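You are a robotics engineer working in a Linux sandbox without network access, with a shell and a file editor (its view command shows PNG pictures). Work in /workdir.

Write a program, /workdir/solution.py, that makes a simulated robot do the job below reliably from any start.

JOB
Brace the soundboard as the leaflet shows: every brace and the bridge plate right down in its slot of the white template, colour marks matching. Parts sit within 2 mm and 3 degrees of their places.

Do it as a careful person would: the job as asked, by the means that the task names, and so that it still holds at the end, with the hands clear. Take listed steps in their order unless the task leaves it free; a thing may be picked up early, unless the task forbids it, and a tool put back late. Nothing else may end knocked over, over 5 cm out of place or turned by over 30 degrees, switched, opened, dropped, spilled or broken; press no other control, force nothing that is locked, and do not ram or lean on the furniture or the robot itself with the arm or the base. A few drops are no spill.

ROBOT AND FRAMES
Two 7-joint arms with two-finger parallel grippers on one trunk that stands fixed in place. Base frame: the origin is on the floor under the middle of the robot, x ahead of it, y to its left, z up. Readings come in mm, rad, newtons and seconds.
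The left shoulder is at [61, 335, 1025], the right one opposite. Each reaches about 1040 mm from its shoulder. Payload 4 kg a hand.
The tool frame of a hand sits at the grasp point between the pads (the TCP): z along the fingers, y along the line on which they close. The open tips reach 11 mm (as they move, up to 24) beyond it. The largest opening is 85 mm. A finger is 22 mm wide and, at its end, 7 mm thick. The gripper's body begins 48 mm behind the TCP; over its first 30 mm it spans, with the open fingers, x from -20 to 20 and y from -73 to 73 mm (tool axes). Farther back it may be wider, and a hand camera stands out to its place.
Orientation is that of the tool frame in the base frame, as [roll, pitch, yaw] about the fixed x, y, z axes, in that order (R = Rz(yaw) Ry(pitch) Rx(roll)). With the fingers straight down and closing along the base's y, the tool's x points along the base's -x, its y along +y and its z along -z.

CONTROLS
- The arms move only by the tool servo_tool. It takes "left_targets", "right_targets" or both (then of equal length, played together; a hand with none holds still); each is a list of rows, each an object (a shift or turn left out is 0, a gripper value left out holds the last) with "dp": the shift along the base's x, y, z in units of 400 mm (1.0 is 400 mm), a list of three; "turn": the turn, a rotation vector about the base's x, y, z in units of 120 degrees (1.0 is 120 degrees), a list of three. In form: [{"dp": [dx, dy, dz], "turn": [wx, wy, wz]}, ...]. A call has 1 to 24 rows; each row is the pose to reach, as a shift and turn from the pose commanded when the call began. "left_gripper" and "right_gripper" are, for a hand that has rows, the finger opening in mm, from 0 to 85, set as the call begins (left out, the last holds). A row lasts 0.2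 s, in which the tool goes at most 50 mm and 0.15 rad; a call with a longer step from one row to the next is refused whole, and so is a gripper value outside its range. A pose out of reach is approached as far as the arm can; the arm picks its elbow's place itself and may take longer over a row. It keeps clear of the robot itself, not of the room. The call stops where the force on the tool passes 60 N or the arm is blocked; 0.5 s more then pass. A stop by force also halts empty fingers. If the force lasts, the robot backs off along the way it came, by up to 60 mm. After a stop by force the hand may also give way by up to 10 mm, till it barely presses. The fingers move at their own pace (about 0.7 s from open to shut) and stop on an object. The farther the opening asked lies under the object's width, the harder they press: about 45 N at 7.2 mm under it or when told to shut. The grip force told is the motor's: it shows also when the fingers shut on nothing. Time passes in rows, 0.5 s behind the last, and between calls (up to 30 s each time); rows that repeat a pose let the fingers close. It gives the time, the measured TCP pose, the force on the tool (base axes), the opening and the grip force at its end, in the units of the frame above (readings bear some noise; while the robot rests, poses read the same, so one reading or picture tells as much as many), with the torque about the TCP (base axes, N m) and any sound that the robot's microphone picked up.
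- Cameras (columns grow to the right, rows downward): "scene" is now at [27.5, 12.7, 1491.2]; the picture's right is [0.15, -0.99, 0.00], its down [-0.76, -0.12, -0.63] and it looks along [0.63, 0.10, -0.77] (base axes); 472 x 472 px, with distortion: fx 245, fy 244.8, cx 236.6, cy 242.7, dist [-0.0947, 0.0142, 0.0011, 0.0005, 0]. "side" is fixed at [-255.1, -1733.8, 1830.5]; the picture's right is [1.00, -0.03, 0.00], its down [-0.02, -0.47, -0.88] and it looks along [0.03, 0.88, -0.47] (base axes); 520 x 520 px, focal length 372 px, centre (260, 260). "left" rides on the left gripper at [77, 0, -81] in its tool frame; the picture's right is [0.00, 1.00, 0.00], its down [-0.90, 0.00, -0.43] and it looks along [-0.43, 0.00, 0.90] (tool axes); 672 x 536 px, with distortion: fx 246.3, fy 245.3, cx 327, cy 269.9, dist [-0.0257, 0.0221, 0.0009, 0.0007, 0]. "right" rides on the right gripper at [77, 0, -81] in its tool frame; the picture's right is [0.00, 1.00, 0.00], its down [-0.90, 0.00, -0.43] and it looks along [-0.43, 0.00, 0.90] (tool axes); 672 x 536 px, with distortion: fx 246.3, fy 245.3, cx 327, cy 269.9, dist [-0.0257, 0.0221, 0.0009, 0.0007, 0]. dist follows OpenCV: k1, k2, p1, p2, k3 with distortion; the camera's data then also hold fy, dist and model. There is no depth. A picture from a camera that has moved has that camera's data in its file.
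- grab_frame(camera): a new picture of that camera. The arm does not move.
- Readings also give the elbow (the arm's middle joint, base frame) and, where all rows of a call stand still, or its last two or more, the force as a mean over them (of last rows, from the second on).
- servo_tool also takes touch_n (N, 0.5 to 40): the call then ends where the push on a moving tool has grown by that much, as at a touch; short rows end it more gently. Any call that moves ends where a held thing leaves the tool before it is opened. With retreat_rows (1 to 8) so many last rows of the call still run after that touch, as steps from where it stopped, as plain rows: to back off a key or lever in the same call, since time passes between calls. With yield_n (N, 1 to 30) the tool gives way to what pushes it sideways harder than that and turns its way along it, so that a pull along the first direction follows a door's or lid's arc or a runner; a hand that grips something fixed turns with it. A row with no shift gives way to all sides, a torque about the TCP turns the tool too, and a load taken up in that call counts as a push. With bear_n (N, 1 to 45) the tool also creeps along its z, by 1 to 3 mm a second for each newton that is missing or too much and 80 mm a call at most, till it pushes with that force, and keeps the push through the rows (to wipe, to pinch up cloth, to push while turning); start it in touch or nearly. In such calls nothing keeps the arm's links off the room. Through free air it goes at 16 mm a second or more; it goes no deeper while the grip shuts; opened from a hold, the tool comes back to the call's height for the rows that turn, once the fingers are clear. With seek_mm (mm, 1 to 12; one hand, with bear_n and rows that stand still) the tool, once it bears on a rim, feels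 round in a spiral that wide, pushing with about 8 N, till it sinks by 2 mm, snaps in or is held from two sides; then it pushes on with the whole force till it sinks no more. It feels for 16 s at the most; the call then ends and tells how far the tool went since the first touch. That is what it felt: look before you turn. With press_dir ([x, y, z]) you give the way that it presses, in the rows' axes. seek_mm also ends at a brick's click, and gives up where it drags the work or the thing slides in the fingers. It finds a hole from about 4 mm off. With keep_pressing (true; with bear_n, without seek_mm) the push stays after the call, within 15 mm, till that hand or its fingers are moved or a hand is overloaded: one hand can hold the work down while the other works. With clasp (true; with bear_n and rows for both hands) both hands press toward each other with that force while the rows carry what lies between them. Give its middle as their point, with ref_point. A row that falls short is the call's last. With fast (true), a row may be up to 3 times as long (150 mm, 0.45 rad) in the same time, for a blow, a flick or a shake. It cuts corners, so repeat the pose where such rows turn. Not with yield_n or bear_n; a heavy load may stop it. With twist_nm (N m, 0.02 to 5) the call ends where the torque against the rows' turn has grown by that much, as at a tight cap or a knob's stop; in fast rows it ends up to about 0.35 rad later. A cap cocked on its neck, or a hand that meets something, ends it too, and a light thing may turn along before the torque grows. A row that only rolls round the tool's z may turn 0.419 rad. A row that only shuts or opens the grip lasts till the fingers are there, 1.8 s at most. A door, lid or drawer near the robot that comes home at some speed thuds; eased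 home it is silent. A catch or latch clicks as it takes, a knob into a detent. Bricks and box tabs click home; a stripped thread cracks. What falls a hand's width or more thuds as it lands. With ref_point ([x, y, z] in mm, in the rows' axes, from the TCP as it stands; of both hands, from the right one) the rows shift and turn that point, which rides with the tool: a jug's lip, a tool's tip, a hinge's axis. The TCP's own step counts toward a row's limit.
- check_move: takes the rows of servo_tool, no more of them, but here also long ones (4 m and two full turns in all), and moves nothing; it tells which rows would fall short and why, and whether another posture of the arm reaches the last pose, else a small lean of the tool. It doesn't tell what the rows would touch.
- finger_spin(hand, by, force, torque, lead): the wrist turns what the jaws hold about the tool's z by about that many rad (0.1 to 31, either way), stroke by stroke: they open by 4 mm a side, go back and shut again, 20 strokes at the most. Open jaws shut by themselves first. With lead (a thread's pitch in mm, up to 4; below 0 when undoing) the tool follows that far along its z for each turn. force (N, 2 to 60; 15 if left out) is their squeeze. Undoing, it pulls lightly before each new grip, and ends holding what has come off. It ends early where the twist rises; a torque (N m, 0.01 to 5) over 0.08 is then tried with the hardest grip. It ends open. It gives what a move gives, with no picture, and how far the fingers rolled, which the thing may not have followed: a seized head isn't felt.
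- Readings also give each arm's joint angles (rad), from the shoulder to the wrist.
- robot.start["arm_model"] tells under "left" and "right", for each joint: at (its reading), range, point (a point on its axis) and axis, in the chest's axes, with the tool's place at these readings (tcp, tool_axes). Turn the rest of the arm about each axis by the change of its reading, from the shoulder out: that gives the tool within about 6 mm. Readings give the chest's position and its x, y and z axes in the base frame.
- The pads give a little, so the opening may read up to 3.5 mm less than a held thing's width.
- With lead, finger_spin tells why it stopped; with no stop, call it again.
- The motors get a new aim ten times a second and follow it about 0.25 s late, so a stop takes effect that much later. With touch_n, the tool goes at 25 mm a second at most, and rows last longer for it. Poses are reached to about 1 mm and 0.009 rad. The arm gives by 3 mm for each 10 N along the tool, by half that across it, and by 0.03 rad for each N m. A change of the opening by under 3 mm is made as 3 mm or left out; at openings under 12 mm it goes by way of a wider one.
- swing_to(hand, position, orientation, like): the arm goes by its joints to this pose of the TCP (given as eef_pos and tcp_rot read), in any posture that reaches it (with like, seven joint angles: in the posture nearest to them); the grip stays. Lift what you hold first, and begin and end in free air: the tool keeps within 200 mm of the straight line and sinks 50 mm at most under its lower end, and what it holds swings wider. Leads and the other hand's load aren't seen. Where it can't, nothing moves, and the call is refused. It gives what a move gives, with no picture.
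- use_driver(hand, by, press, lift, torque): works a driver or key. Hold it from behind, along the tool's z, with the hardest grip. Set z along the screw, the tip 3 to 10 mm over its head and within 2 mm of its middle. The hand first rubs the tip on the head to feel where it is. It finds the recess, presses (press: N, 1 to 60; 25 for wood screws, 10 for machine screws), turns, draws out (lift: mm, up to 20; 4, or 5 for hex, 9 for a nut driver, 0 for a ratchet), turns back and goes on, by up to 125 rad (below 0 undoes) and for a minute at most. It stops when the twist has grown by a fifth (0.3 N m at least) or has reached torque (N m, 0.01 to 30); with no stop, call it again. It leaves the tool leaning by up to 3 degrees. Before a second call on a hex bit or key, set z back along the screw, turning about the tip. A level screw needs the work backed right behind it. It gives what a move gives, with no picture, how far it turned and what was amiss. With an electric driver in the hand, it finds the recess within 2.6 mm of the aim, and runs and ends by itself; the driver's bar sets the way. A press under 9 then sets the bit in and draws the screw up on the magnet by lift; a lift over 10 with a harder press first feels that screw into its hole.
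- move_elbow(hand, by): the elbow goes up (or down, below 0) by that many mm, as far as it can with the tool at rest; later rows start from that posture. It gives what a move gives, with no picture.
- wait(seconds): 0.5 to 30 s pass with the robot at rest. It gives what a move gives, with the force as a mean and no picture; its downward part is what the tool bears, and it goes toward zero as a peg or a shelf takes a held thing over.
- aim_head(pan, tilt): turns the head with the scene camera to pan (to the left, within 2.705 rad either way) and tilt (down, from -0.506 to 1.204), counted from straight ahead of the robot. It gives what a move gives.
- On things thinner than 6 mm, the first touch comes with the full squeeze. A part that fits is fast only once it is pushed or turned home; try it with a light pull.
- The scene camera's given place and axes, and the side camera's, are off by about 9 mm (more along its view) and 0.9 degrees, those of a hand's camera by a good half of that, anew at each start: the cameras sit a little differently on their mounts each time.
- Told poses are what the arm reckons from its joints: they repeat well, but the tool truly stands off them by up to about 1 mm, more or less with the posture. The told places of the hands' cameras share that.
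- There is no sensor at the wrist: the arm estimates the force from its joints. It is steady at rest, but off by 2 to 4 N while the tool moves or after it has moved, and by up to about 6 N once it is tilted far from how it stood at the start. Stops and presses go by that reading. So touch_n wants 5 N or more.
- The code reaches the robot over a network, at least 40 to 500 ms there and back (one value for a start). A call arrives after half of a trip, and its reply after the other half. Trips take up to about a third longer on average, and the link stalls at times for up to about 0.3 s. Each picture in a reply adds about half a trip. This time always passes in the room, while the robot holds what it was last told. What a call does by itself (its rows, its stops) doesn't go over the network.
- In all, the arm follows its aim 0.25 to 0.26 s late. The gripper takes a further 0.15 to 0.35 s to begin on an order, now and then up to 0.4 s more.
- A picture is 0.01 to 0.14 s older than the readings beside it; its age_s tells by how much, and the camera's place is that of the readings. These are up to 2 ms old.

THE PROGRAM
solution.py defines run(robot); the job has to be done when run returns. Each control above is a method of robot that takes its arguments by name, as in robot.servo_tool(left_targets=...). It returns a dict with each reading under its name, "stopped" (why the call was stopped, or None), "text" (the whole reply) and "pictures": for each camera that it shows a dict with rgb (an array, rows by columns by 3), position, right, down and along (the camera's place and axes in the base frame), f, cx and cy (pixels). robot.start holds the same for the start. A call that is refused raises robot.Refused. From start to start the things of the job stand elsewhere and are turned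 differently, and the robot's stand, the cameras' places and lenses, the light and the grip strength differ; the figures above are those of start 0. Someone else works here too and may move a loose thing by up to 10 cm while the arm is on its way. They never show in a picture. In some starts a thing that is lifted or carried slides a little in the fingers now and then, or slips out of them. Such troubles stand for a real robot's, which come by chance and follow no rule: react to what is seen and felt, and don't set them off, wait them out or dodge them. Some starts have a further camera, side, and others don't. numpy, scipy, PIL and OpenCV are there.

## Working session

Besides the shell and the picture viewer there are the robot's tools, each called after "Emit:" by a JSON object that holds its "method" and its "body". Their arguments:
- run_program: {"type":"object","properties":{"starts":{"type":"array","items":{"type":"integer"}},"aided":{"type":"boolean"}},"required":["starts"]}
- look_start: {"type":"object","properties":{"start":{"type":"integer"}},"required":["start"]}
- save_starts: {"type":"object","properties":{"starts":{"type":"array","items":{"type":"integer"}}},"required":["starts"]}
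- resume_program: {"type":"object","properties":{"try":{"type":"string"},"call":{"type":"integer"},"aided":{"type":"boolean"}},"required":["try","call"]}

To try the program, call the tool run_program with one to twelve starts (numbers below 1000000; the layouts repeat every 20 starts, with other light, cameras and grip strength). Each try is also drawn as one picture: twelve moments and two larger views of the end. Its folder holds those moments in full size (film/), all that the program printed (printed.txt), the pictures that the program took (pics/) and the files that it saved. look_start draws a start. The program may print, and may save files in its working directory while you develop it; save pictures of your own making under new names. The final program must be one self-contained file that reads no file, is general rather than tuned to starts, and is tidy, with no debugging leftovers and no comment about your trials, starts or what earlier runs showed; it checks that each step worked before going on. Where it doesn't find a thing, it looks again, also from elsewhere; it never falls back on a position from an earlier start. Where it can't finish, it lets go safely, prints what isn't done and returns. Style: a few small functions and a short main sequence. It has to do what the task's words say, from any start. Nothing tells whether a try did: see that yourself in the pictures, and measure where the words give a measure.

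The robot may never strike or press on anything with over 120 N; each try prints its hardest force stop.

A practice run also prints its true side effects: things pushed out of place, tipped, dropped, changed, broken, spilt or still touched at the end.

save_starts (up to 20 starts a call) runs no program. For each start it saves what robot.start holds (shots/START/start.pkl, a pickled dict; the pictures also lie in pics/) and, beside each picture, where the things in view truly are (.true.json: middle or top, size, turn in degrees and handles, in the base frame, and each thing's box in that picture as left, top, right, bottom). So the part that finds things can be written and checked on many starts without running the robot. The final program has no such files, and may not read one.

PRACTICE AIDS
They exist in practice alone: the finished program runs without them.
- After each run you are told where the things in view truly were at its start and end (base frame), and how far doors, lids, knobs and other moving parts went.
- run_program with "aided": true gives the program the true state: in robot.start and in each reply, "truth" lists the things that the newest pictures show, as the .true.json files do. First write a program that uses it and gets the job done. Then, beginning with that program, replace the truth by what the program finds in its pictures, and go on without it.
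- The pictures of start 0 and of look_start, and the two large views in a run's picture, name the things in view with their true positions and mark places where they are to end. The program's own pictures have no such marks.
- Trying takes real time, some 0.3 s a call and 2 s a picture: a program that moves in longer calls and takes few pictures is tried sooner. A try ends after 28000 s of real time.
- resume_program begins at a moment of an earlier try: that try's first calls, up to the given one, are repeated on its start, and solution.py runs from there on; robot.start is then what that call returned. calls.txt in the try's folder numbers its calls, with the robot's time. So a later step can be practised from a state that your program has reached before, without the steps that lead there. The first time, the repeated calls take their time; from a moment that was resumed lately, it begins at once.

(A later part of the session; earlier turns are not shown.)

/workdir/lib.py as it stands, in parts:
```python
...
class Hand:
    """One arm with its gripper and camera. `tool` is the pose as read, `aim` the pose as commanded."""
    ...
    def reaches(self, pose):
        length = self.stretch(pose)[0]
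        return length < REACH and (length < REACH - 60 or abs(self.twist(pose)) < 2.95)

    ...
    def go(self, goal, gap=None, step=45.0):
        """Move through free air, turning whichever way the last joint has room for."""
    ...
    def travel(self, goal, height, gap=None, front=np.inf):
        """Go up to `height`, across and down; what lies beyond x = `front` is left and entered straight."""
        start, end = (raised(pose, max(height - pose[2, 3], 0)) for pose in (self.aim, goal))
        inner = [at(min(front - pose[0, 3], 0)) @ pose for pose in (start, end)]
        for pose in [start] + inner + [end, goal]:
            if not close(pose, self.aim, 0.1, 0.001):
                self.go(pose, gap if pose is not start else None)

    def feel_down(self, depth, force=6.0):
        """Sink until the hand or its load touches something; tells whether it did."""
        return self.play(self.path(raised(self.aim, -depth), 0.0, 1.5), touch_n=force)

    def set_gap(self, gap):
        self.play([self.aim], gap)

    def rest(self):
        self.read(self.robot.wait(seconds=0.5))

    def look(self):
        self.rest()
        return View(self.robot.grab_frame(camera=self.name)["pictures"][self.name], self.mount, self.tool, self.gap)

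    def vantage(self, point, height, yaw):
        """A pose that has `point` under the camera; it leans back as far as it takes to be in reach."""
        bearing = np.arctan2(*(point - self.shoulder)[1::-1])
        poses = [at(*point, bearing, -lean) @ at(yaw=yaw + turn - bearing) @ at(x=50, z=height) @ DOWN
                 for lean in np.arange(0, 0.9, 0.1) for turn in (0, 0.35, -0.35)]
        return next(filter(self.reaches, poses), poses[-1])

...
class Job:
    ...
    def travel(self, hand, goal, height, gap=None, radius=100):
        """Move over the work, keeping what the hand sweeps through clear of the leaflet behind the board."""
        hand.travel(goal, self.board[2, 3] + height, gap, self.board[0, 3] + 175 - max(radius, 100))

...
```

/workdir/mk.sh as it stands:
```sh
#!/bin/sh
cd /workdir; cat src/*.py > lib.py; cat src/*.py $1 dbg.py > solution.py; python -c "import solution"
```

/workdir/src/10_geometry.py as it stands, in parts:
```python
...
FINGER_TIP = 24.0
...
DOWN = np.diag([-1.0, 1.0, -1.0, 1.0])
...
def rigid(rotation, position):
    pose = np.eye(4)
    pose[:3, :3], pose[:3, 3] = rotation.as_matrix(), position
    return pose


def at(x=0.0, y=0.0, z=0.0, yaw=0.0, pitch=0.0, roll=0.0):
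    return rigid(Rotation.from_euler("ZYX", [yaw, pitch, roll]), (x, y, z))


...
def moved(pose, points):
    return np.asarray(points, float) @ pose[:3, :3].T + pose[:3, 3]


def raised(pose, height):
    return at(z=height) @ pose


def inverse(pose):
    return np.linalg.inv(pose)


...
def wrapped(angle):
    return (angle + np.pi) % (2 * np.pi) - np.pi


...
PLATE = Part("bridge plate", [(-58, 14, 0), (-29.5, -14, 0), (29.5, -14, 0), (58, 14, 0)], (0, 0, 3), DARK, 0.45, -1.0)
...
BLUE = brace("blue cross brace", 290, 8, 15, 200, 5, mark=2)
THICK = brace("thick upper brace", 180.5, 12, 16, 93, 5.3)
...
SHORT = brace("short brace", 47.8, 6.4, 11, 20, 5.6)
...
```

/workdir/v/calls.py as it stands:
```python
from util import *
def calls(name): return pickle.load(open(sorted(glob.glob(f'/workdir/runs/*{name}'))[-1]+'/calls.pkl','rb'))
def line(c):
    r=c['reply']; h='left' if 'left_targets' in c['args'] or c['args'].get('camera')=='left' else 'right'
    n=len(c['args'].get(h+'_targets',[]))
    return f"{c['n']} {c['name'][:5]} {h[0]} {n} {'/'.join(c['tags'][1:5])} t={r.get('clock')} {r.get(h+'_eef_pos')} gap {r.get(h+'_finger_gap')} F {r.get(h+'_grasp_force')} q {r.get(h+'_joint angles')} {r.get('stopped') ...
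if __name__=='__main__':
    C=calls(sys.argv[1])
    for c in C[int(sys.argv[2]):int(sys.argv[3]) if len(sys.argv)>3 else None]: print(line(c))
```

```bash
cd /workdir && cat > exp1.py <<'E'


def run(robot):
    hand = Hand(robot, "right")
    Hand(robot, "left").travel(at(420, 560, 1000, np.pi / 2) @ DOWN, 1000)
    hand.go(hand.vantage(np.array([520, -300, 740.]), 270, -np.pi / 2), gap=40)
    truth = robot.grab_frame(camera="right")["truth"] + robot.start["truth"]
    things = {(t["name"], tuple(t["centre"])): t for t in truth}.values()
    def of(key): return [t for t in things if t["name"].startswith(key) and t["centre"][1] < -50]
    plate, shorts = of("rosew")[0], of("short b")
    tests = [(PLATE, plate, -5, 2), (SHORT, shorts[0], 1.5, 2), (SHORT, shorts[1], 5, 4), (SHORT, shorts[-1], 5, 2),
             (THICK, of("thick")[0], 5, 4), (BLUE, of("blue-m")[0], 5, 4), (PLATE, plate, -1, 2)]
    lost = set()
    for part, t, bite, squeeze in tests:
        if id(t) in lost: continue
        yaw = np.radians(t["yaw"]) + (np.pi / 2 if part is PLATE else 0)
        yaw = wrapped(2 * yaw) / 2 + np.pi
        goal = at(*t["centre"][:2], t["foot_top_z"][0] + bite + FINGER_TIP, yaw) @ DOWN
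        if not hand.reaches(goal): continue
        hand.travel(raised(goal, 20), 860, part.width + 12)
        hand.go(goal, step=6)
        hand.set_gap(part.width - squeeze)
        high = raised(goal, 826 - goal[2, 3])
        try:
            hand.go(high)
            for leg in range(5):
                hand.go(at(500, -200 - 100 * (leg % 2), 826, yaw + 0.8) @ DOWN)
                hand.go(high)
            hand.go(goal, step=10)
            hand.set_gap(part.width + 12)
        except Trouble:
            lost.add(id(t)); hand.rest(); hand.look()
        hand.go(raised(hand.aim, 40))
E
./mk.sh exp1.py
```

```text
(no output)
```

Emit:
{"method": "run_program", "body": {"starts": [41,42,47,55,61,62,67,75], "aided": true}}

```text
start 41: the program ran to its end; ended at 251 s after 127 calls; force stops 0; side effects: none; picture: runs/016_start41/film.png
truly, at the start (base frame, mm): red-marked cross brace middle [488.0, 330.0, 747.0], turned 4.0 degrees; blue-marked cross brace middle [444.0, -172.0, 747.0], turned -7.0 degrees; thick upper brace middle [397.0, -218.0, 748.0], turned 1.0 degrees; long tone bar middle [406.0, 384.0, 747.0], turned 10.0 degrees; short tone bar middle [357.0, 471.0, 747.0], turned -34.0 degrees; short brace middle [588.0, 389.0, 745.0], turned -128.0 degrees; short brace middle [541.0, 439.0, 745.0], turned 20.0 degrees; short brace middle [475.0, 445.0, 745.0], turned 48.0 degrees; short brace middle [389.0, -252.0, 745.0], turned -18.0 degrees; short brace middle [378.0, -324.0, 745.0], turned -20.0 degrees; short brace middle [505.0, -303.0, 745.0], turned 21.0 degrees; rosewood bridge plate middle [626.0, -268.0, 759.0], turned -2.0 degrees; spruce soundboard middle [452.0, 91.0, 754.0], turned -90.0 degrees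; wing nut middle [457.0, 722.0, 759.0], turned -48.0 degrees; wing nut middle [502.0, 722.0, 759.0], turned -48.0 degrees; brass locating pin middle [550.0, 752.0, 766.0], turned -90.0 degrees
truly, at the end (base frame, mm): red-marked cross brace middle [488.0, 330.0, 747.0], turned 4.0 degrees; blue-marked cross brace middle [444.0, -172.0, 747.0], turned -7.0 degrees; thick upper brace middle [397.0, -218.0, 748.0], turned 1.0 degrees; long tone bar middle [406.0, 384.0, 747.0], turned 10.0 degrees; short tone bar middle [357.0, 471.0, 747.0], turned -34.0 degrees; short brace middle [588.0, 389.0, 745.0], turned -128.0 degrees; short brace middle [541.0, 439.0, 745.0], turned 20.0 degrees; short brace middle [475.0, 445.0, 745.0], turned 48.0 degrees; short brace middle [389.0, -252.0, 745.0], turned -18.0 degrees; short brace middle [506.0, -211.0, 745.0], turned 101.0 degrees; short brace middle [505.0, -303.0, 745.0], turned 21.0 degrees; rosewood bridge plate middle [528.0, -209.0, 749.0], turned 67.0 degrees; bridge plate rest middle [626.0, -268.0, 748.0], turned -92.0 degrees; wing nut middle [457.0, 722.0, 759.0], turned -48.0 degrees; wing nut middle [502.0, 722.0, 759.0], turned -48.0 degrees; spruce soundboard middle [452.0, 91.0, 754.0], turned -90.0 degrees

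start 42: the program ran to its end; ended at 243 s after 135 calls; force stops 0; side effects: none; picture: runs/016_start42/film.png
truly, at the start (base frame, mm): red-marked cross brace middle [513.0, 217.0, 747.0], turned -1.0 degrees; blue-marked cross brace middle [561.0, -313.0, 747.0], turned -8.0 degrees; thick upper brace middle [437.0, -371.0, 748.0], turned -9.0 degrees; long tone bar middle [526.0, 176.0, 747.0], turned 4.0 degrees; short tone bar middle [500.0, 253.0, 747.0], turned -4.0 degrees; short brace middle [521.0, 291.0, 745.0], turned 18.0 degrees; short brace middle [698.0, 243.0, 745.0], turned -19.0 degrees; short brace middle [579.0, 347.0, 745.0], turned 17.0 degrees; short brace middle [508.0, -474.0, 745.0], turned -17.0 degrees; short brace middle [333.0, -431.0, 745.0], turned -9.0 degrees; short brace middle [524.0, -416.0, 745.0], turned -15.0 degrees; rosewood bridge plate middle [636.0, -429.0, 759.0], turned 17.0 degrees; spruce soundboard middle [502.0, -59.0, 754.0], turned -90.0 degrees
truly, at the end (base frame, mm): red-marked cross brace middle [513.0, 217.0, 747.0], turned -1.0 degrees; blue-marked cross brace middle [561.0, -313.0, 747.0], turned -8.0 degrees; thick upper brace middle [437.0, -372.0, 748.0], turned -9.0 degrees; long tone bar middle [526.0, 176.0, 747.0], turned 4.0 degrees; short tone bar middle [500.0, 253.0, 747.0], turned -4.0 degrees; short brace middle [521.0, 291.0, 745.0], turned 18.0 degrees; short brace middle [698.0, 243.0, 745.0], turned -19.0 degrees; short brace middle [579.0, 347.0, 745.0], turned 17.0 degrees; short brace middle [508.0, -475.0, 745.0], turned -17.0 degrees; short brace middle [418.0, -420.0, 743.0], turned 121.0 degrees; short brace middle [524.0, -417.0, 745.0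], turned -15.0 degrees; rosewood bridge plate middle [635.0, -429.0, 759.0], turned 17.0 degrees; bridge plate rest middle [636.0, -429.0, 748.0], turned -73.0 degrees; wing nut middle [507.0, 572.0, 759.0], turned -48.0 degrees; wing nut middle [507.0, 630.0, 759.0], turned -70.0 degrees; wing nut middle [552.0, 572.0, 759.0], turned -48.0 degrees

start 47: the program ran to its end; ended at 215 s after 130 calls; force stops 0; side effects: none; picture: runs/016_start47/film.png
truly, at the start (base frame, mm): red-marked cross brace middle [569.0, 243.0, 747.0], turned 4.0 degrees; blue-marked cross brace middle [612.0, -254.0, 747.0], turned 3.0 degrees; thick upper brace middle [462.0, -314.0, 748.0], turned 2.0 degrees; long tone bar middle [511.0, 390.0, 747.0], turned 168.0 degrees; short tone bar middle [515.0, 330.0, 747.0], turned 161.0 degrees; short brace middle [623.0, 289.0, 745.0], turned 24.0 degrees; short brace middle [738.0, 349.0, 745.0], turned 15.0 degrees; short brace middle [674.0, 342.0, 745.0], turned -78.0 degrees; short brace middle [507.0, -356.0, 745.0], turned -12.0 degrees; short brace middle [397.0, -358.0, 745.0], turned -51.0 degrees; short brace middle [671.0, -377.0, 745.0], turned 1.0 degrees; rosewood bridge plate middle [770.0, -369.0, 759.0], turned -7.0 degrees; spruce soundboard middle [552.0, -9.0, 754.0], turned -90.0 degrees; wing nut middle [557.0, 622.0, 759.0], turned -48.0 degrees; wing nut middle [602.0, 622.0, 759.0], turned -48.0 degrees; brass locating pin middle [650.0, 652.0, 766.0], turned -90.0 degrees
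truly, at the end (base frame, mm): red-marked cross brace middle [569.0, 243.0, 747.0], turned 4.0 degrees; blue-marked cross brace middle [612.0, -254.0, 747.0], turned 3.0 degrees; thick upper brace middle [461.0, -314.0, 748.0], turned 2.0 degrees; long tone bar middle [511.0, 390.0, 747.0], turned 168.0 degrees; short tone bar middle [515.0, 330.0, 747.0], turned 161.0 degrees; short brace middle [623.0, 289.0, 745.0], turned 24.0 degrees; short brace middle [738.0, 349.0, 745.0], turned 15.0 degrees; short brace middle [674.0, 342.0, 745.0], turned -78.0 degrees; short brace middle [506.0, -242.0, 743.0], turned 19.0 degrees; short brace middle [411.0, -443.0, 745.0], turned -39.0 degrees; short brace middle [671.0, -377.0, 745.0], turned 1.0 degrees; rosewood bridge plate middle [770.0, -369.0, 759.0], turned -7.0 degrees; bridge plate rest middle [770.0, -369.0, 748.0], turned -97.0 degrees; wing nut middle [557.0, 622.0, 759.0], turned -48.0 degrees; wing nut middle [557.0, 680.0, 759.0], turned -70.0 degrees; wing nut middle [602.0, 622.0, 759.0], turned -48.0 degrees

start 55: the program ran to its end; ended at 270 s after 130 calls; force stops 0; side effects: none; picture: runs/016_start55/film.png
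truly, at the start (base frame, mm): red-marked cross brace middle [560.0, 246.0, 747.0], turned 9.0 degrees; blue-marked cross brace middle [510.0, -276.0, 747.0], turned 1.0 degrees; thick upper brace middle [467.0, -329.0, 748.0], turned 0.0 degrees; long tone bar middle [325.0, 317.0, 747.0], turned -88.0 degrees; short tone bar middle [452.0, 383.0, 747.0], turned -69.0 degrees; short brace middle [529.0, 309.0, 745.0], turned -20.0 degrees; short brace middle [603.0, 364.0, 745.0], turned -6.0 degrees; short brace middle [596.0, 452.0, 745.0], turned 31.0 degrees; short brace middle [381.0, -363.0, 745.0], turned -14.0 degrees; short brace middle [358.0, -432.0, 745.0], turned -2.0 degrees; short brace middle [479.0, -394.0, 745.0], turned 12.0 degrees; rosewood bridge plate middle [614.0, -365.0, 759.0], turned -9.0 degrees; spruce soundboard middle [502.0, -9.0, 754.0], turned -90.0 degrees; wing nut middle [507.0, 622.0, 759.0], turned -48.0 degrees; leaflet middle [827.0, -99.0, 873.0], turned -98.0 degrees; wing nut middle [552.0, 622.0, 759.0], turned -48.0 degrees
truly, at the end (base frame, mm): red-marked cross brace middle [560.0, 246.0, 747.0], turned 9.0 degrees; blue-marked cross brace middle [510.0, -275.0, 747.0], turned 1.0 degrees; thick upper brace middle [467.0, -328.0, 748.0], turned 0.0 degrees; long tone bar middle [325.0, 317.0, 747.0], turned -88.0 degrees; short tone bar middle [452.0, 383.0, 747.0], turned -69.0 degrees; short brace middle [529.0, 309.0, 745.0], turned -20.0 degrees; short brace middle [603.0, 364.0, 745.0], turned -6.0 degrees; short brace middle [596.0, 452.0, 745.0], turned 31.0 degrees; short brace middle [443.0, -294.0, 745.0], turned 7.0 degrees; short brace middle [359.0, -432.0, 745.0], turned -2.0 degrees; short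 brace middle [486.0, -370.0, 745.0], turned 24.0 degrees; rosewood bridge plate middle [615.0, -362.0, 759.0], turned -9.0 degrees; bridge plate rest middle [614.0, -365.0, 748.0], turned -99.0 degrees; wing nut middle [507.0, 622.0, 759.0], turned -48.0 degrees; wing nut middle [552.0, 622.0, 759.0], turned -48.0 degrees; wing nut middle [507.0, 680.0, 759.0], turned -70.0 degrees

start 61: the program ran to its end; ended at 220 s after 124 calls; force stops 0; side effects: none; picture: runs/016_start61/film.png
truly, at the start (base frame, mm): red-marked cross brace middle [487.0, 330.0, 747.0], turned 4.0 degrees; blue-marked cross brace middle [444.0, -172.0, 747.0], turned -7.0 degrees; thick upper brace middle [397.0, -218.0, 748.0], turned 1.0 degrees; long tone bar middle [405.0, 384.0, 747.0], turned 10.0 degrees; short tone bar middle [356.0, 471.0, 747.0], turned -34.0 degrees; short brace middle [588.0, 389.0, 745.0], turned -128.0 degrees; short brace middle [541.0, 439.0, 745.0], turned 20.0 degrees; short brace middle [475.0, 445.0, 745.0], turned 48.0 degrees; short brace middle [389.0, -252.0, 745.0], turned -18.0 degrees; short brace middle [379.0, -324.0, 745.0], turned -20.0 degrees; short brace middle [505.0, -303.0, 745.0], turned 21.0 degrees; rosewood bridge plate middle [626.0, -267.0, 759.0], turned -2.0 degrees; spruce soundboard middle [452.0, 91.0, 754.0], turned -90.0 degrees; wing nut middle [502.0, 722.0, 759.0], turned -48.0 degrees; wing nut middle [457.0, 722.0, 759.0], turned -48.0 degrees; brass locating pin middle [550.0, 752.0, 766.0], turned -90.0 degrees
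truly, at the end (base frame, mm): red-marked cross brace middle [487.0, 330.0, 747.0], turned 4.0 degrees; blue-marked cross brace middle [445.0, -172.0, 747.0], turned -7.0 degrees; thick upper brace middle [397.0, -219.0, 748.0], turned 1.0 degrees; long tone bar middle [405.0, 384.0, 747.0], turned 10.0 degrees; short tone bar middle [356.0, 471.0, 747.0], turned -34.0 degrees; short brace middle [588.0, 389.0, 745.0], turned -128.0 degrees; short brace middle [541.0, 439.0, 745.0], turned 20.0 degrees; short brace middle [475.0, 445.0, 745.0], turned 48.0 degrees; short brace middle [389.0, -252.0, 745.0], turned -18.0 degrees; short brace middle [449.0, -311.0, 745.0], turned 7.0 degrees; short brace middle [504.0, -263.0, 745.0], turned 39.0 degrees; rosewood bridge plate middle [625.0, -266.0, 759.0], turned -2.0 degrees; bridge plate rest middle [626.0, -267.0, 748.0], turned -92.0 degrees; wing nut middle [457.0, 722.0, 759.0], turned -48.0 degrees; wing nut middle [502.0, 722.0, 759.0], turned -48.0 degrees; brass locating pin middle [550.0, 752.0, 766.0], turned -90.0 degrees

start 62: the program ran to its end; ended at 242 s after 136 calls; force stops 0; side effects: none; picture: runs/016_start62/film.png
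truly, at the start (base frame, mm): red-marked cross brace middle [513.0, 217.0, 747.0], turned -1.0 degrees; blue-marked cross brace middle [562.0, -313.0, 747.0], turned -8.0 degrees; thick upper brace middle [438.0, -371.0, 748.0], turned -9.0 degrees; long tone bar middle [526.0, 176.0, 747.0], turned 4.0 degrees; short tone bar middle [500.0, 253.0, 747.0], turned -4.0 degrees; short brace middle [520.0, 291.0, 745.0], turned 18.0 degrees; short brace middle [698.0, 243.0, 745.0], turned -19.0 degrees; short brace middle [579.0, 347.0, 745.0], turned 17.0 degrees; short brace middle [508.0, -474.0, 745.0], turned -17.0 degrees; short brace middle [333.0, -431.0, 745.0], turned -9.0 degrees; short brace middle [524.0, -415.0, 745.0], turned -15.0 degrees; rosewood bridge plate middle [637.0, -429.0, 759.0], turned 17.0 degrees; spruce soundboard middle [502.0, -59.0, 754.0], turned -90.0 degrees; bridge plate rest middle [637.0, -429.0, 748.0], turned -73.0 degrees; leaflet middle [851.0, -179.0, 873.0], turned -97.0 degrees
truly, at the end (base frame, mm): red-marked cross brace middle [513.0, 217.0, 747.0], turned -1.0 degrees; blue-marked cross brace middle [561.0, -313.0, 747.0], turned -8.0 degrees; thick upper brace middle [437.0, -372.0, 748.0], turned -9.0 degrees; long tone bar middle [526.0, 176.0, 747.0], turned 4.0 degrees; short tone bar middle [500.0, 253.0, 747.0], turned -4.0 degrees; short brace middle [520.0, 291.0, 745.0], turned 18.0 degrees; short brace middle [698.0, 243.0, 745.0], turned -19.0 degrees; short brace middle [579.0, 347.0, 745.0], turned 17.0 degrees; short brace middle [508.0, -474.0, 745.0], turned -17.0 degrees; short brace middle [334.0, -431.0, 745.0], turned -9.0 degrees; short brace middle [469.0, -417.0, 745.0], turned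 -16.0 degrees; rosewood bridge plate middle [635.0, -427.0, 759.0], turned 17.0 degrees; bridge plate rest middle [637.0, -429.0, 748.0], turned -73.0 degrees; wing nut middle [507.0, 572.0, 759.0], turned -48.0 degrees; wing nut middle [507.0, 630.0, 759.0], turned -70.0 degrees; wing nut middle [552.0, 572.0, 759.0], turned -48.0 degrees

start 67: the program ran to its end; ended at 276 s after 137 calls; force stops 0; side effects: none; picture: runs/016_start67/film.png
truly, at the start (base frame, mm): red-marked cross brace middle [569.0, 243.0, 747.0], turned 4.0 degrees; blue-marked cross brace middle [612.0, -254.0, 747.0], turned 3.0 degrees; thick upper brace middle [462.0, -314.0, 748.0], turned 2.0 degrees; long tone bar middle [511.0, 390.0, 747.0], turned 168.0 degrees; short tone bar middle [515.0, 330.0, 747.0], turned 161.0 degrees; short brace middle [623.0, 289.0, 745.0], turned 24.0 degrees; short brace middle [738.0, 349.0, 745.0], turned 15.0 degrees; short brace middle [674.0, 342.0, 745.0], turned -78.0 degrees; short brace middle [507.0, -356.0, 745.0], turned -12.0 degrees; short brace middle [397.0, -358.0, 745.0], turned -51.0 degrees; short brace middle [671.0, -377.0, 745.0], turned 1.0 degrees; rosewood bridge plate middle [770.0, -369.0, 759.0], turned -7.0 degrees; spruce soundboard middle [552.0, -9.0, 754.0], turned -90.0 degrees; wing nut middle [557.0, 622.0, 759.0], turned -48.0 degrees; wing nut middle [602.0, 622.0, 759.0], turned -48.0 degrees; brass locating pin middle [650.0, 652.0, 766.0], turned -90.0 degrees
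truly, at the end (base frame, mm): red-marked cross brace middle [569.0, 243.0, 747.0], turned 4.0 degrees; blue-marked cross brace middle [612.0, -254.0, 747.0], turned 3.0 degrees; thick upper brace middle [461.0, -315.0, 748.0], turned 2.0 degrees; long tone bar middle [511.0, 390.0, 747.0], turned 168.0 degrees; short tone bar middle [515.0, 330.0, 747.0], turned 161.0 degrees; short brace middle [623.0, 289.0, 745.0], turned 24.0 degrees; short brace middle [738.0, 349.0, 745.0], turned 15.0 degrees; short brace middle [674.0, 342.0, 745.0], turned -78.0 degrees; short brace middle [507.0, -357.0, 745.0], turned -12.0 degrees; short brace middle [439.0, -439.0, 745.0], turned -51.0 degrees; short brace middle [670.0, -377.0, 745.0], turned 1.0 degrees; rosewood bridge plate middle [789.0, -372.0, 759.0], turned -2.0 degrees; bridge plate rest middle [770.0, -369.0, 748.0], turned -97.0 degrees; wing nut middle [557.0, 622.0, 759.0], turned -48.0 degrees; wing nut middle [557.0, 680.0, 759.0], turned -70.0 degrees; wing nut middle [602.0, 622.0, 759.0], turned -48.0 degrees

start 75: the program ran to its end; ended at 228 s after 124 calls; force stops 0; side effects: none; picture: runs/016_start75/film.png
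truly, at the start (base frame, mm): red-marked cross brace middle [560.0, 246.0, 747.0], turned 9.0 degrees; blue-marked cross brace middle [510.0, -276.0, 747.0], turned 1.0 degrees; thick upper brace middle [467.0, -329.0, 748.0], turned 0.0 degrees; long tone bar middle [325.0, 317.0, 747.0], turned -88.0 degrees; short tone bar middle [452.0, 383.0, 747.0], turned -69.0 degrees; short brace middle [529.0, 309.0, 745.0], turned -19.0 degrees; short brace middle [603.0, 364.0, 745.0], turned -6.0 degrees; short brace middle [596.0, 452.0, 745.0], turned 31.0 degrees; short brace middle [382.0, -363.0, 745.0], turned -14.0 degrees; short brace middle [358.0, -432.0, 745.0], turned -2.0 degrees; short brace middle [479.0, -393.0, 745.0], turned 12.0 degrees; rosewood bridge plate middle [614.0, -364.0, 759.0], turned -9.0 degrees; spruce soundboard middle [502.0, -9.0, 754.0], turned -90.0 degrees; leaflet middle [827.0, -99.0, 873.0], turned -98.0 degrees; bridge plate rest middle [614.0, -364.0, 748.0], turned -99.0 degrees; wing nut middle [507.0, 622.0, 759.0], turned -48.0 degrees
truly, at the end (base frame, mm): red-marked cross brace middle [560.0, 246.0, 747.0], turned 9.0 degrees; blue-marked cross brace middle [510.0, -275.0, 747.0], turned 1.0 degrees; thick upper brace middle [466.0, -328.0, 748.0], turned 0.0 degrees; long tone bar middle [325.0, 317.0, 747.0], turned -88.0 degrees; short tone bar middle [452.0, 383.0, 747.0], turned -69.0 degrees; short brace middle [529.0, 309.0, 745.0], turned -19.0 degrees; short brace middle [603.0, 364.0, 745.0], turned -6.0 degrees; short brace middle [596.0, 452.0, 745.0], turned 31.0 degrees; short brace middle [382.0, -363.0, 745.0], turned -14.0 degrees; short brace middle [435.0, -305.0, 743.0], turned -42.0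 degrees; short brace middle [480.0, -392.0, 745.0], turned 12.0 degrees; rosewood bridge plate middle [586.0, -304.0, 752.0], turned 136.0 degrees; bridge plate rest middle [614.0, -364.0, 748.0], turned -99.0 degrees; wing nut middle [507.0, 622.0, 759.0], turned -48.0 degrees; wing nut middle [552.0, 622.0, 759.0], turned -48.0 degrees; wing nut middle [507.0, 680.0, 759.0], turned -70.0 degrees
```

```bash
cd /workdir && cat > v/carry2.py <<'E'
from calls import *
def carry(name):
    C=calls(name); held=None; out=[]
    for c in C:
        r=c['reply']; a=c['args']
        for h in ('left','right'):
            if h+'_gripper' in a and c['tags'][1]=='set_gap' and h+'_eef_pos' in r:
                if r[h+'_finger_gap']>a[h+'_gripper']+0.5: held=h; ref=None; out.append('\n')
                else: held=None
        if held and held+'_eef_pos' in r and r.get('truth') and c['name']=='servo_tool':
            T=rigid(Rotation.from_euler('xyz',r[held+'_tcp_rot']),r[held+'_eef_pos'])
            t=min(r['truth'],key=lambda t:np.linalg.norm(np.array(t['centre'])-moved(T,(0,0,24))))
            p=moved(inverse(T),t['centre'])
            if ref is None: ref=p; out.append(t['name'][:7]+f" bite {T[2,3]-24-t['foot_top_z'][0]:.0f} {r[held+'_grasp_force']:.0f}N:")
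            d=p-ref
            if r['stopped'] and 'left the' in r['stopped']: out.append(' SLIP'); held=None
            else: out.append(f" {round(d[2])}"+(f"x{round(d[0])}" if abs(d[0])>1.6 else '')+(f"t{t['tilt']}" if t['tilt']>2 else ''))
    print(name,''.join(out))
for n in sys.argv[1:]: carry(n)
E
python v/carry2.py 016_start{41,42,47,55,61,62,67,75}
```

```text
016_start41 
bridge  bite 12 19N: 0 -10 -10 -10 -10 -10 -11 -10 -11 -11 -10 -11 0
short b bite 2 39N: 0 0 1 1 0 0 1 1 0 0 0 0 0
short b bite 5 40N: 0t3 0t3 0t3 0t3 1t3 1t3 SLIP
short b bite 5 40N: 0 0 1 1 1 0 0 1 0 0 0 0 0
thick u bite 5 23N: 0 0 0 2 1 1 1 1 4 4 4 4 3
blue-ma bite 5 31N: 0 0 0 0 0 0 1 0 1 1 0 1 0
rosewoo bite -1 18N: 0 1 1 1 1 1 SLIP
016_start42 
bridge  bite 12 17N: 0 -11 -11 -11 -10 -11 -10 -9 -9 -9 -9 -10 -10
short b bite 2 36N: 0 1 1 1 1 0 0 0 1 0 0 0 0
short b bite 5 37N: 0 0 0 0 0 1 1 3 2 3 SLIP
short b bite 5 35N: 0t4 0t4 1 1 1 1 1 1 1 1 0 1 0
thick u bite 5 17N: 0 1 2 1 1 1 1 1 1 1 1 1 1
blue-ma bite 6 30N: 0 0 0 0 0 1 2 2 2 2 2 2 2
rosewoo bite -1 18N: 0 0 0 0 0 2 2 2 1 1 2 2 1
016_start47 
bridge  bite 12 18N: 0 -11 -11 -11 -11 -10 -11 -11 -10 -11 -9 -9 -10
short b bite 1 27N: 0 0 1 1 1 0 SLIP
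short b bite 5 27N: 0 1 0 1 1 2 2 2 2 2 2 2 2
thick u bite 5 17N: 0 0 1 1 1 1 1 4 3 4 3 3 3
blue-ma bite 6 22N: 0 0 0 0 0 1 1 0 1 1 0 0 1
rosewoo bite -1 19N: 0 0 0 0 0 0 1 1 1 0 1 0 0
016_start55 
bridge  bite 13 4N: 0 -10 -10 -11 -10x2 -9x4 -9x4 -8x4 -9x3 -9x4 -9x3 -9x4 0
bridge  bite 12 0N: 0 29x3 74x3 87 12 -7
short b bite 2 2N: 0 1 0 0 0 1 0 62x-5 58x22 61x-5 60x-30 61x-5 1x-5
short b bite 6 9N: 0 0 0 0 0 0 1 0 0 1 -1 0 0
short b bite 5 4N: 0 0 0 3 SLIP
thick u bite 5 6N: 0 0 0 0 0 1 0 0 0 0 0 0 0
blue-ma bite 4 9N: 0 -1 -1 -1 0 2 1 1 3 3 3 3 3
rosewoo bite -1 2N: 0 0 0 0 0 1 1 0 0 0 0 0 0
016_start61 
bridge  bite 12 4N: 0 -10 -11 -11 -10 -10 -10 -11 -10 -10 -9 -8 1
short b bite 1 6N: 0 1 0 1 0 1 1 0 1 0 0 1 0
short b bite 4 8N: 0 0 0 0 SLIP
short b bite 5 4N: 0 0 -1 0 -1 -1 SLIP
thick u bite 5 9N: 0 0 0 0 0 0 0 0 1 0 -1 0 0
blue-ma bite 5 6N: 0 0 -1 1 1 1 0 2 3 3 3 2 2
rosewoo bite -1 5N: 0 0 0 1 0 0 0 1 2 2 2 2 1
016_start62 
bridge  bite 12 20N: 0 -10 -11 -11 -11 -11 -11 -9 -9 -9 -7 -7 -8
short b bite 2 25N: 0 -1 -1 0 -1 -1 0 0 0 0 -1 -1 0
short b bite 5 41N: 0 0 1 3 3 3 3 3 3 3 4 3 4
thick u bite 5 19N: 0 0 2 4 4 4 4 4 4 4 4 4 3
blue-ma bite 5 34N: 0 -1 -1 0 -1 0 1 2 1 2 1 2 2
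rosewoo bite -1 20N: 0 1 0 0 0 1 0 0 0 0 0 0 0
016_start67 
bridge  bite 12 17N: 0 -10 -8 -8 -8 -8 -9 -8 -8 -8 -8 -8 -8
short b bite 2 24N: 0 0 0 -1 0 -1 1 1 1 1 1 2 2
short b bite 5 25N: 0 1 0 0 0 0 1 0 1 0 0 1 0
thick u bite 4 16N: 0 0 2 1 2 2 2 2 2 1 4 5 4
blue-ma bite 6 20N: 0 0 1 1 0 0 0 1 0 0 0 1 1
rosewoo bite -0 17N: 0 1 0 0 0 0 0 0 0 0 0 SLIP
016_start75 
bridge  bite 12 3N: 0 -10 -11 -11 -11 -11 -10 -11 -11 -10 -10 -10 -1
bridge  bite 12 0N: 0 29 73 87 12 -8
short b bite 2 2N: 0 0 1 1 0 1 0 0 1 1 1 1 1
short b bite 5 7N: 0 1 1 2 2 2 2 SLIP
short b bite 4 5N: 0 1 0 1 1 0 1 1 0 1 0 1 0
thick u bite 5 6N: 0 0 0 0 0 0 0 0 0 0 0 0 0
blue-ma bite 4 9N: 0 0 1 1 1 1 1 1 1 0 0 1 0
rosewoo bite -2 3N: 0 0 0 SLIP
```

```bash
cd /workdir && cat > exp1.py <<'E'


def run(robot):
    hand = Hand(robot, "right")
    Hand(robot, "left").travel(at(420, 560, 1000, np.pi / 2) @ DOWN, 1000)
    above = hand.vantage(np.array([480, -330, 740.]), 270, -np.pi / 2)
    for test in range(14):
        hand.travel(above, 900, gap=40)
        truth = robot.grab_frame(camera="right")["truth"]
        shorts = [t for t in truth if t["name"].startswith("short b") and t["centre"][1] < -150 and t["centre"][2] == 745 and t["tilt"] < 3]
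        others = lambda t: min(np.hypot(*np.subtract(t["centre"], u["centre"])[:2]) for u in truth if u is not t)
        if not shorts: return
        t = max(shorts, key=others)
        yaw = wrapped(2 * np.radians(t["yaw"])) / 2 + np.pi
        goal = at(*t["centre"][:2], t["foot_top_z"][0] + 0.5 + FINGER_TIP, yaw) @ DOWN
        hand.travel(raised(goal, 20), 860, 18)
        hand.go(goal, step=6)
        hand.set_gap((2.4, 0)[test % 2])
        high = raised(goal, 790 - goal[2, 3])
        try:
            hand.go(high)
            for leg in range(5):
                hand.go(at(x=60, y=-60 * (leg % 2)) @ high @ at(yaw=0.8), step=15)
                hand.go(high, step=15)
            hand.feel_down(40)
            hand.set_gap(18)
        except Trouble:
            hand.rest(); hand.look()
        hand.go(raised(hand.aim, 40))
E
./mk.sh exp1.py
```

```text
(no output)
```

Emit:
{"method": "run_program", "body": {"starts": [42,47,55,62,75], "aided": true}}

```text
start 42: the program ran to its end; ended at 518 s after 291 calls; force stops 0; side effects: none; picture: runs/017_start42/film.png
truly, at the start (base frame, mm): red-marked cross brace middle [513.0, 217.0, 747.0], turned -1.0 degrees; blue-marked cross brace middle [561.0, -313.0, 747.0], turned -8.0 degrees; thick upper brace middle [437.0, -371.0, 748.0], turned -9.0 degrees; long tone bar middle [526.0, 176.0, 747.0], turned 4.0 degrees; short tone bar middle [500.0, 253.0, 747.0], turned -4.0 degrees; short brace middle [521.0, 291.0, 745.0], turned 18.0 degrees; short brace middle [698.0, 243.0, 745.0], turned -19.0 degrees; short brace middle [579.0, 347.0, 745.0], turned 17.0 degrees; short brace middle [508.0, -474.0, 745.0], turned -17.0 degrees; short brace middle [333.0, -431.0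, 745.0], turned -9.0 degrees; short brace middle [524.0, -416.0, 745.0], turned -15.0 degrees; rosewood bridge plate middle [636.0, -429.0, 759.0], turned 17.0 degrees; spruce soundboard middle [502.0, -59.0, 754.0], turned -90.0 degrees
truly, at the end (base frame, mm): red-marked cross brace middle [513.0, 217.0, 747.0], turned -1.0 degrees; blue-marked cross brace middle [561.0, -313.0, 747.0], turned -8.0 degrees; thick upper brace middle [437.0, -371.0, 748.0], turned -9.0 degrees; long tone bar middle [526.0, 176.0, 747.0], turned 4.0 degrees; short tone bar middle [500.0, 253.0, 747.0], turned -4.0 degrees; short brace middle [521.0, 291.0, 745.0], turned 18.0 degrees; short brace middle [698.0, 243.0, 745.0], turned -19.0 degrees; short brace middle [579.0, 347.0, 745.0], turned 17.0 degrees; short brace middle [508.0, -474.0, 745.0], turned -17.0 degrees; short brace middle [462.0, -466.0, 745.0], turned -65.0 degrees; short brace middle [524.0, -417.0, 745.0], turned -15.0 degrees; rosewood bridge plate middle [636.0, -429.0, 759.0], turned 17.0 degrees; bridge plate rest middle [636.0, -429.0, 748.0], turned -73.0 degrees; wing nut middle [507.0, 572.0, 759.0], turned -48.0 degrees; wing nut middle [507.0, 630.0, 759.0], turned -70.0 degrees; wing nut middle [552.0, 572.0, 759.0], turned -48.0 degrees

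start 47: the program ran to its end; ended at 495 s after 277 calls; force stops 0; side effects: none; picture: runs/017_start47/film.png
truly, at the start (base frame, mm): red-marked cross brace middle [569.0, 243.0, 747.0], turned 4.0 degrees; blue-marked cross brace middle [612.0, -254.0, 747.0], turned 3.0 degrees; thick upper brace middle [462.0, -314.0, 748.0], turned 2.0 degrees; long tone bar middle [511.0, 390.0, 747.0], turned 168.0 degrees; short tone bar middle [515.0, 330.0, 747.0], turned 161.0 degrees; short brace middle [623.0, 289.0, 745.0], turned 24.0 degrees; short brace middle [738.0, 349.0, 745.0], turned 15.0 degrees; short brace middle [674.0, 342.0, 745.0], turned -78.0 degrees; short brace middle [507.0, -356.0, 745.0], turned -12.0 degrees; short brace middle [397.0, -358.0, 745.0], turned -51.0 degrees; short brace middle [671.0, -377.0, 745.0], turned 1.0 degrees; rosewood bridge plate middle [770.0, -369.0, 759.0], turned -7.0 degrees; spruce soundboard middle [552.0, -9.0, 754.0], turned -90.0 degrees; wing nut middle [557.0, 622.0, 759.0], turned -48.0 degrees; wing nut middle [602.0, 622.0, 759.0], turned -48.0 degrees; brass locating pin middle [650.0, 652.0, 766.0], turned -90.0 degrees
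truly, at the end (base frame, mm): red-marked cross brace middle [569.0, 243.0, 747.0], turned 4.0 degrees; blue-marked cross brace middle [612.0, -254.0, 747.0], turned 3.0 degrees; thick upper brace middle [462.0, -314.0, 748.0], turned 2.0 degrees; long tone bar middle [511.0, 390.0, 747.0], turned 168.0 degrees; short tone bar middle [515.0, 330.0, 747.0], turned 161.0 degrees; short brace middle [623.0, 289.0, 745.0], turned 24.0 degrees; short brace middle [738.0, 349.0, 745.0], turned 15.0 degrees; short brace middle [674.0, 342.0, 745.0], turned -78.0 degrees; short brace middle [507.0, -356.0, 745.0], turned -12.0 degrees; short brace middle [397.0, -358.0, 745.0], turned -51.0 degrees; short brace middle [702.0, -465.0, 745.0], turned -47.0 degrees; rosewood bridge plate middle [770.0, -369.0, 759.0], turned -7.0 degrees; bridge plate rest middle [770.0, -369.0, 748.0], turned -97.0 degrees; blue fret eraser middle [647.0, -730.0, 752.0], turned -97.0 degrees; wing nut middle [557.0, 622.0, 759.0], turned -48.0 degrees; red pick tin middle [747.0, -745.0, 751.0], turned -82.0 degrees

start 55: the program ran to its end; ended at 593 s after 297 calls; force stops 0; side effects: none; picture: runs/017_start55/film.png
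truly, at the start (base frame, mm): red-marked cross brace middle [560.0, 246.0, 747.0], turned 9.0 degrees; blue-marked cross brace middle [510.0, -276.0, 747.0], turned 1.0 degrees; thick upper brace middle [467.0, -329.0, 748.0], turned 0.0 degrees; long tone bar middle [325.0, 317.0, 747.0], turned -88.0 degrees; short tone bar middle [452.0, 383.0, 747.0], turned -69.0 degrees; short brace middle [529.0, 309.0, 745.0], turned -20.0 degrees; short brace middle [603.0, 364.0, 745.0], turned -6.0 degrees; short brace middle [596.0, 452.0, 745.0], turned 31.0 degrees; short brace middle [381.0, -363.0, 745.0], turned -14.0 degrees; short brace middle [358.0, -432.0, 745.0], turned -2.0 degrees; short brace middle [479.0, -394.0, 745.0], turned 12.0 degrees; rosewood bridge plate middle [614.0, -365.0, 759.0], turned -9.0 degrees; spruce soundboard middle [502.0, -9.0, 754.0], turned -90.0 degrees; wing nut middle [507.0, 622.0, 759.0], turned -48.0 degrees; leaflet middle [827.0, -99.0, 873.0], turned -98.0 degrees; wing nut middle [552.0, 622.0, 759.0], turned -48.0 degrees
truly, at the end (base frame, mm): red-marked cross brace middle [560.0, 246.0, 747.0], turned 9.0 degrees; blue-marked cross brace middle [510.0, -276.0, 747.0], turned 1.0 degrees; thick upper brace middle [467.0, -329.0, 748.0], turned 0.0 degrees; long tone bar middle [325.0, 317.0, 747.0], turned -88.0 degrees; short tone bar middle [452.0, 383.0, 747.0], turned -69.0 degrees; short brace middle [529.0, 309.0, 745.0], turned -20.0 degrees; short brace middle [603.0, 364.0, 745.0], turned -6.0 degrees; short brace middle [596.0, 452.0, 745.0], turned 31.0 degrees; short brace middle [413.0, -364.0, 745.0], turned -38.0 degrees; short brace middle [359.0, -433.0, 745.0], turned -2.0 degrees; short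 brace middle [479.0, -394.0, 745.0], turned 12.0 degrees; rosewood bridge plate middle [614.0, -365.0, 759.0], turned -9.0 degrees; wing nut middle [507.0, 622.0, 759.0], turned -48.0 degrees; bridge plate rest middle [614.0, -365.0, 748.0], turned -99.0 degrees; wing nut middle [552.0, 622.0, 759.0], turned -48.0 degrees; wing nut middle [507.0, 680.0, 759.0], turned -70.0 degrees

start 62: the program ran to its end; ended at 519 s after 285 calls; force stops 0; side effects: none; picture: runs/017_start62/film.png
truly, at the start (base frame, mm): red-marked cross brace middle [513.0, 217.0, 747.0], turned -1.0 degrees; blue-marked cross brace middle [562.0, -313.0, 747.0], turned -8.0 degrees; thick upper brace middle [438.0, -371.0, 748.0], turned -9.0 degrees; long tone bar middle [526.0, 176.0, 747.0], turned 4.0 degrees; short tone bar middle [500.0, 253.0, 747.0], turned -4.0 degrees; short brace middle [520.0, 291.0, 745.0], turned 18.0 degrees; short brace middle [698.0, 243.0, 745.0], turned -19.0 degrees; short brace middle [579.0, 347.0, 745.0], turned 17.0 degrees; short brace middle [508.0, -474.0, 745.0], turned -17.0 degrees; short brace middle [333.0, -431.0, 745.0], turned -9.0 degrees; short brace middle [524.0, -415.0, 745.0], turned -15.0 degrees; rosewood bridge plate middle [637.0, -429.0, 759.0], turned 17.0 degrees; spruce soundboard middle [502.0, -59.0, 754.0], turned -90.0 degrees; bridge plate rest middle [637.0, -429.0, 748.0], turned -73.0 degrees; leaflet middle [851.0, -179.0, 873.0], turned -97.0 degrees
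truly, at the end (base frame, mm): red-marked cross brace middle [513.0, 217.0, 747.0], turned -1.0 degrees; blue-marked cross brace middle [562.0, -313.0, 747.0], turned -8.0 degrees; thick upper brace middle [438.0, -371.0, 748.0], turned -9.0 degrees; long tone bar middle [526.0, 176.0, 747.0], turned 4.0 degrees; short tone bar middle [500.0, 253.0, 747.0], turned -4.0 degrees; short brace middle [520.0, 291.0, 745.0], turned 18.0 degrees; short brace middle [698.0, 243.0, 745.0], turned -19.0 degrees; short brace middle [579.0, 347.0, 745.0], turned 17.0 degrees; short brace middle [508.0, -474.0, 745.0], turned -17.0 degrees; short brace middle [338.0, -428.0, 745.0], turned -60.0 degrees; short brace middle [524.0, -415.0, 745.0], turned -15.0 degrees; rosewood bridge plate middle [637.0, -429.0, 759.0], turned 17.0 degrees; wing nut middle [507.0, 572.0, 759.0], turned -48.0 degrees; wing nut middle [507.0, 630.0, 759.0], turned -70.0 degrees; wing nut middle [552.0, 572.0, 759.0], turned -48.0 degrees; wing nut middle [552.0, 630.0, 759.0], turned -70.0 degrees

start 75: the program ran to its end; ended at 520 s after 288 calls; force stops 0; side effects: none; picture: runs/017_start75/film.png
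truly, at the start (base frame, mm): red-marked cross brace middle [560.0, 246.0, 747.0], turned 9.0 degrees; blue-marked cross brace middle [510.0, -276.0, 747.0], turned 1.0 degrees; thick upper brace middle [467.0, -329.0, 748.0], turned 0.0 degrees; long tone bar middle [325.0, 317.0, 747.0], turned -88.0 degrees; short tone bar middle [452.0, 383.0, 747.0], turned -69.0 degrees; short brace middle [529.0, 309.0, 745.0], turned -19.0 degrees; short brace middle [603.0, 364.0, 745.0], turned -6.0 degrees; short brace middle [596.0, 452.0, 745.0], turned 31.0 degrees; short brace middle [382.0, -363.0, 745.0], turned -14.0 degrees; short brace middle [358.0, -432.0, 745.0], turned -2.0 degrees; short brace middle [479.0, -393.0, 745.0], turned 12.0 degrees; rosewood bridge plate middle [614.0, -364.0, 759.0], turned -9.0 degrees; spruce soundboard middle [502.0, -9.0, 754.0], turned -90.0 degrees; leaflet middle [827.0, -99.0, 873.0], turned -98.0 degrees; bridge plate rest middle [614.0, -364.0, 748.0], turned -99.0 degrees; wing nut middle [507.0, 622.0, 759.0], turned -48.0 degrees
truly, at the end (base frame, mm): red-marked cross brace middle [560.0, 246.0, 747.0], turned 9.0 degrees; blue-marked cross brace middle [510.0, -276.0, 747.0], turned 1.0 degrees; thick upper brace middle [467.0, -329.0, 748.0], turned 0.0 degrees; long tone bar middle [325.0, 317.0, 747.0], turned -88.0 degrees; short tone bar middle [452.0, 383.0, 747.0], turned -69.0 degrees; short brace middle [529.0, 309.0, 745.0], turned -19.0 degrees; short brace middle [603.0, 364.0, 745.0], turned -6.0 degrees; short brace middle [596.0, 452.0, 745.0], turned 31.0 degrees; short brace middle [380.0, -370.0, 743.0], turned -11.0 degrees; short brace middle [361.0, -434.0, 745.0], turned -2.0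 degrees; short brace middle [479.0, -393.0, 745.0], turned 12.0 degrees; rosewood bridge plate middle [614.0, -364.0, 759.0], turned -9.0 degrees; wing nut middle [507.0, 622.0, 759.0], turned -48.0 degrees; bridge plate rest middle [614.0, -364.0, 748.0], turned -99.0 degrees; wing nut middle [552.0, 622.0, 759.0], turned -48.0 degrees; wing nut middle [507.0, 680.0, 759.0], turned -70.0 degrees
```

```bash
cd /workdir && python v/carry2.py 017_start{42,47,55,62,75} | sed 's/short b bite//'
```

```text
017_start42 
 1 37N: 0 1 0 0 0 0 1 1 0 0 0 1 0
 1 37N: 0 0 0 0 0 1 1 2 1 2 2 1 1
 1 37N: 0 0 0 0 0 0 1 1 1 1 2 1 1
 0 37N: 0 0 0 1 0 0 1 0 1 1 SLIP
 0 36N: 0 0 1 1 1 1 0 1 1 1 0 1 0
 0 37N: 0 0 1 3 3 4 3 3 3 3 3 3 3
 0 37N: 0 1 0 0 1 0 0 1 1 1 0 0 0
 0 37N: 0 0 0 0 0 0 0 0 0 0 1 1 0
 0 37N: 0 1 0 1 1 0 1 0 0 1 1 0 0
 0 37N: 0 0 1 0 0 1 SLIP
 0 37N: 0 1 -1 0 1 0 0 0 0 0 0 1 0
 0 36N: 0 0 0 0 0 0 0 0 1 0 1 0 0
 0 37N: 0 1 0 1 1 1 0 0 0 0 1 1 1
 0 37N: 0 1 0 1 0 0 0 0 0 1 1 1 0
017_start47 
 0 26N: 0 SLIP
 1 27N: 0 0 0 0 1 0 0 1 0 0 1 0 1 0
 0 27N: 0 -1 0 0 0 0 -1 0 0 SLIP
 0 27N: 0 1 0 0 0 1 0 0 0 2 2 3 2
 1 27N: 0 0 1 0 0 0 1 0 0 1 0 0 0
 0 26N: 0 0 0 0 0 0 0 0 0 0 0 0 0
 0 28N: 0 1 1 0 0 1 0 1 0 0 0 1 0
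 0 27N: 0 0 1 1 0 2 2 2 2 2 2 2 2
 0 27N: 0 0 1 1 1 0 0 0 0 1 0 1 0
 0 27N: 0 0 SLIP
 0 28N: 0 0 1 0 0 0 1 1 0 1 0 1 0
 0 27N: 0 0 0 1 1 1 0 1 1 0 0 0 0
 0 27N: 0 1 0 0 0 0 0 0 1 0 0 1 0
017_start55 
 0 9N: 0 1 0 1 0 1 0 0 1 0 1 1 0
 1 20N: 0 0 1 0 1 0 1 0 1 1 1 0 0
 0 8N: 0 0 1 1 1 1 3 4 4 4 4 4 3
 1 21N: 0 0 0 0 2 2 2 2 2 3 1 2 2
 1 8N: 0 0 1 0 1 0 1 1 0 1 1 1 1
 0 20N: 0 0 0 0 1 1 0 0 0 1 0 0 0
 0 8N: 0 1 0 0 0 0 0 0 0 0 1 SLIP
 0 20N: 0 0 1 0 0 1 0 0 1 0 1 1 0
 0 8N: 0 1 0 1 1 1 1 0 1 3 3 2 2
 0 21N: 0 0 0 1 1 0 0 1 1 0 0 1 0
 0 9N: 0 1 0 2 2 3 2 3 2 3 3 3 2
 0 20N: 0 0 0 0 0 0 0 0 0 0 1 0 0
 0 8N: 0 0 -1 0 -1 0 0 0 -1 0 0 0 -1
 0 20N: 0 1 1 1 1 0 0 0 0 1 1 0 0
017_start62 
 1 40N: 0 -1 SLIP
 1 41N: 0 0 -1 0 -1 0 0 -1 -1 0 0 -1 -1
 1 41N: 0 0 1 0 1 0 1 1 SLIP
 1 41N: 0 1 0 0 1 1 0 1 1 1 0 0 0
 1 41N: 0 0 0 1 0 0 0 1 1 0 0 0 0
 1 41N: 0 0 0 0 0 0 1 0 1 1 0 0 0
 1 40N: 0 -1 0 -1 -1 -1 0 0 -1 0 -1 0 -1
 1 41N: 0 1 0 1 0 0 1 1 1 0 0 1 0
 1 39N: 0 0 0 -1 0 0 0 -1 -1 -1 0 0 -1
 1 41N: 0 0 -1 0 -1 0 0 -1 1 1 1 1 1
 1 41N: 0 -1 -1 0 -1 -1 -1 -1 -1 -1 -1 -1 -1
 1 41N: 0 0 0 0 0 0 -1 0 0 -1 -1 -1 -1
 1 41N: 0 0 1 1 0 0 1 0 1 0 0 0 0
017_start75 
 1 7N: 0 1 0 0 0 1 0 0 0 1 2 2 1
 0 22N: 0 0 0 26t25 SLIP
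 0 9N: 0 1 1 1 0 0 0 0 1 0 1 1 0
 0 22N: 0 0 0 0 0 0 0 1 1 1 4 4 3
 0 9N: 0 0 0 0 0 0 0 0 0 0 2 2 2
 1 21N: 0 1 0 0 0 1 0 0 0 0 0 0 0
 0 9N: 0 0 0 1 1 0 0 1 3 2 3 2 2
 1 22N: 0 1 1 0 0 0 0 0 0 1 0 1 0
 0 9N: 0 1 1 1 1 0 1 0 1 1 0 1 0
 0 22N: 0 0 -1 0 -1 0 0 0 0 -1 0 0 -1
 0 9N: 0 0 1 1 0 1 0 1 0 1 1 1 0
 1 22N: 0 1 1 0 0 0 0 1 0 0 1 0 0
 0 9N: 0 0 1 1 0 1 0 1 1 0 0 0 0
 0 21N: 0 0 0 1 1 1 1 1 1 0 0 1 0
```

```bash
cd /workdir && cat > exp1.py <<'E'


def run(robot):
    hands = Hand(robot, "left"), Hand(robot, "right")
    for hand, keys in zip(hands[::-1], (("blue-m", "thick", "rosew"), ("short t", "long t", "red-m"))):
        other = hands[hand is hands[0]]
        other.travel(at(420, 560 * other.side, 1000, np.pi / 2 * other.side) @ DOWN, 1000)
        above = hand.vantage(np.array([520, 330 * hand.side, 740.]), 270, np.pi / 2 * hand.side)
        for test in range(12):
            hand.travel(above, 900, gap=40)
            truth = robot.grab_frame(camera=hand.name)["truth"]
            ts = [t for t in truth if t["name"].startswith(keys[test % 3]) and t["tilt"] < 3]
            if not ts: continue
            t = ts[0]; plate = t["name"].startswith("rosew")
            width = 28 if plate else min(t["size"][:2])
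            yaw = wrapped(2 * np.radians(t["yaw"] + 90 * plate)) / 2 + np.pi
            goal = at(*t["centre"][:2], max(t["foot_top_z"][0] + (-6 if plate else 1), 740.5) + FINGER_TIP, yaw) @ DOWN
            if not hand.reaches(goal): continue
            hand.travel(raised(goal, 25), 860, width + 12)
            hand.go(goal, step=6)
            hand.set_gap(width - 4)
            high = raised(goal, 805 - goal[2, 3])
            try:
                hand.go(high)
                for leg in range(5):
                    hand.go(at(x=-60, y=30 * (leg % 2) * hand.side) @ high @ at(yaw=0.3), step=12)
                    hand.go(high, step=12)
                hand.feel_down(60)
                hand.set_gap(width + 12)
            except Trouble:
                hand.rest(); hand.look()
            hand.go(raised(hand.aim, 40))
E
./mk.sh exp1.py
```

```text
(no output)
```

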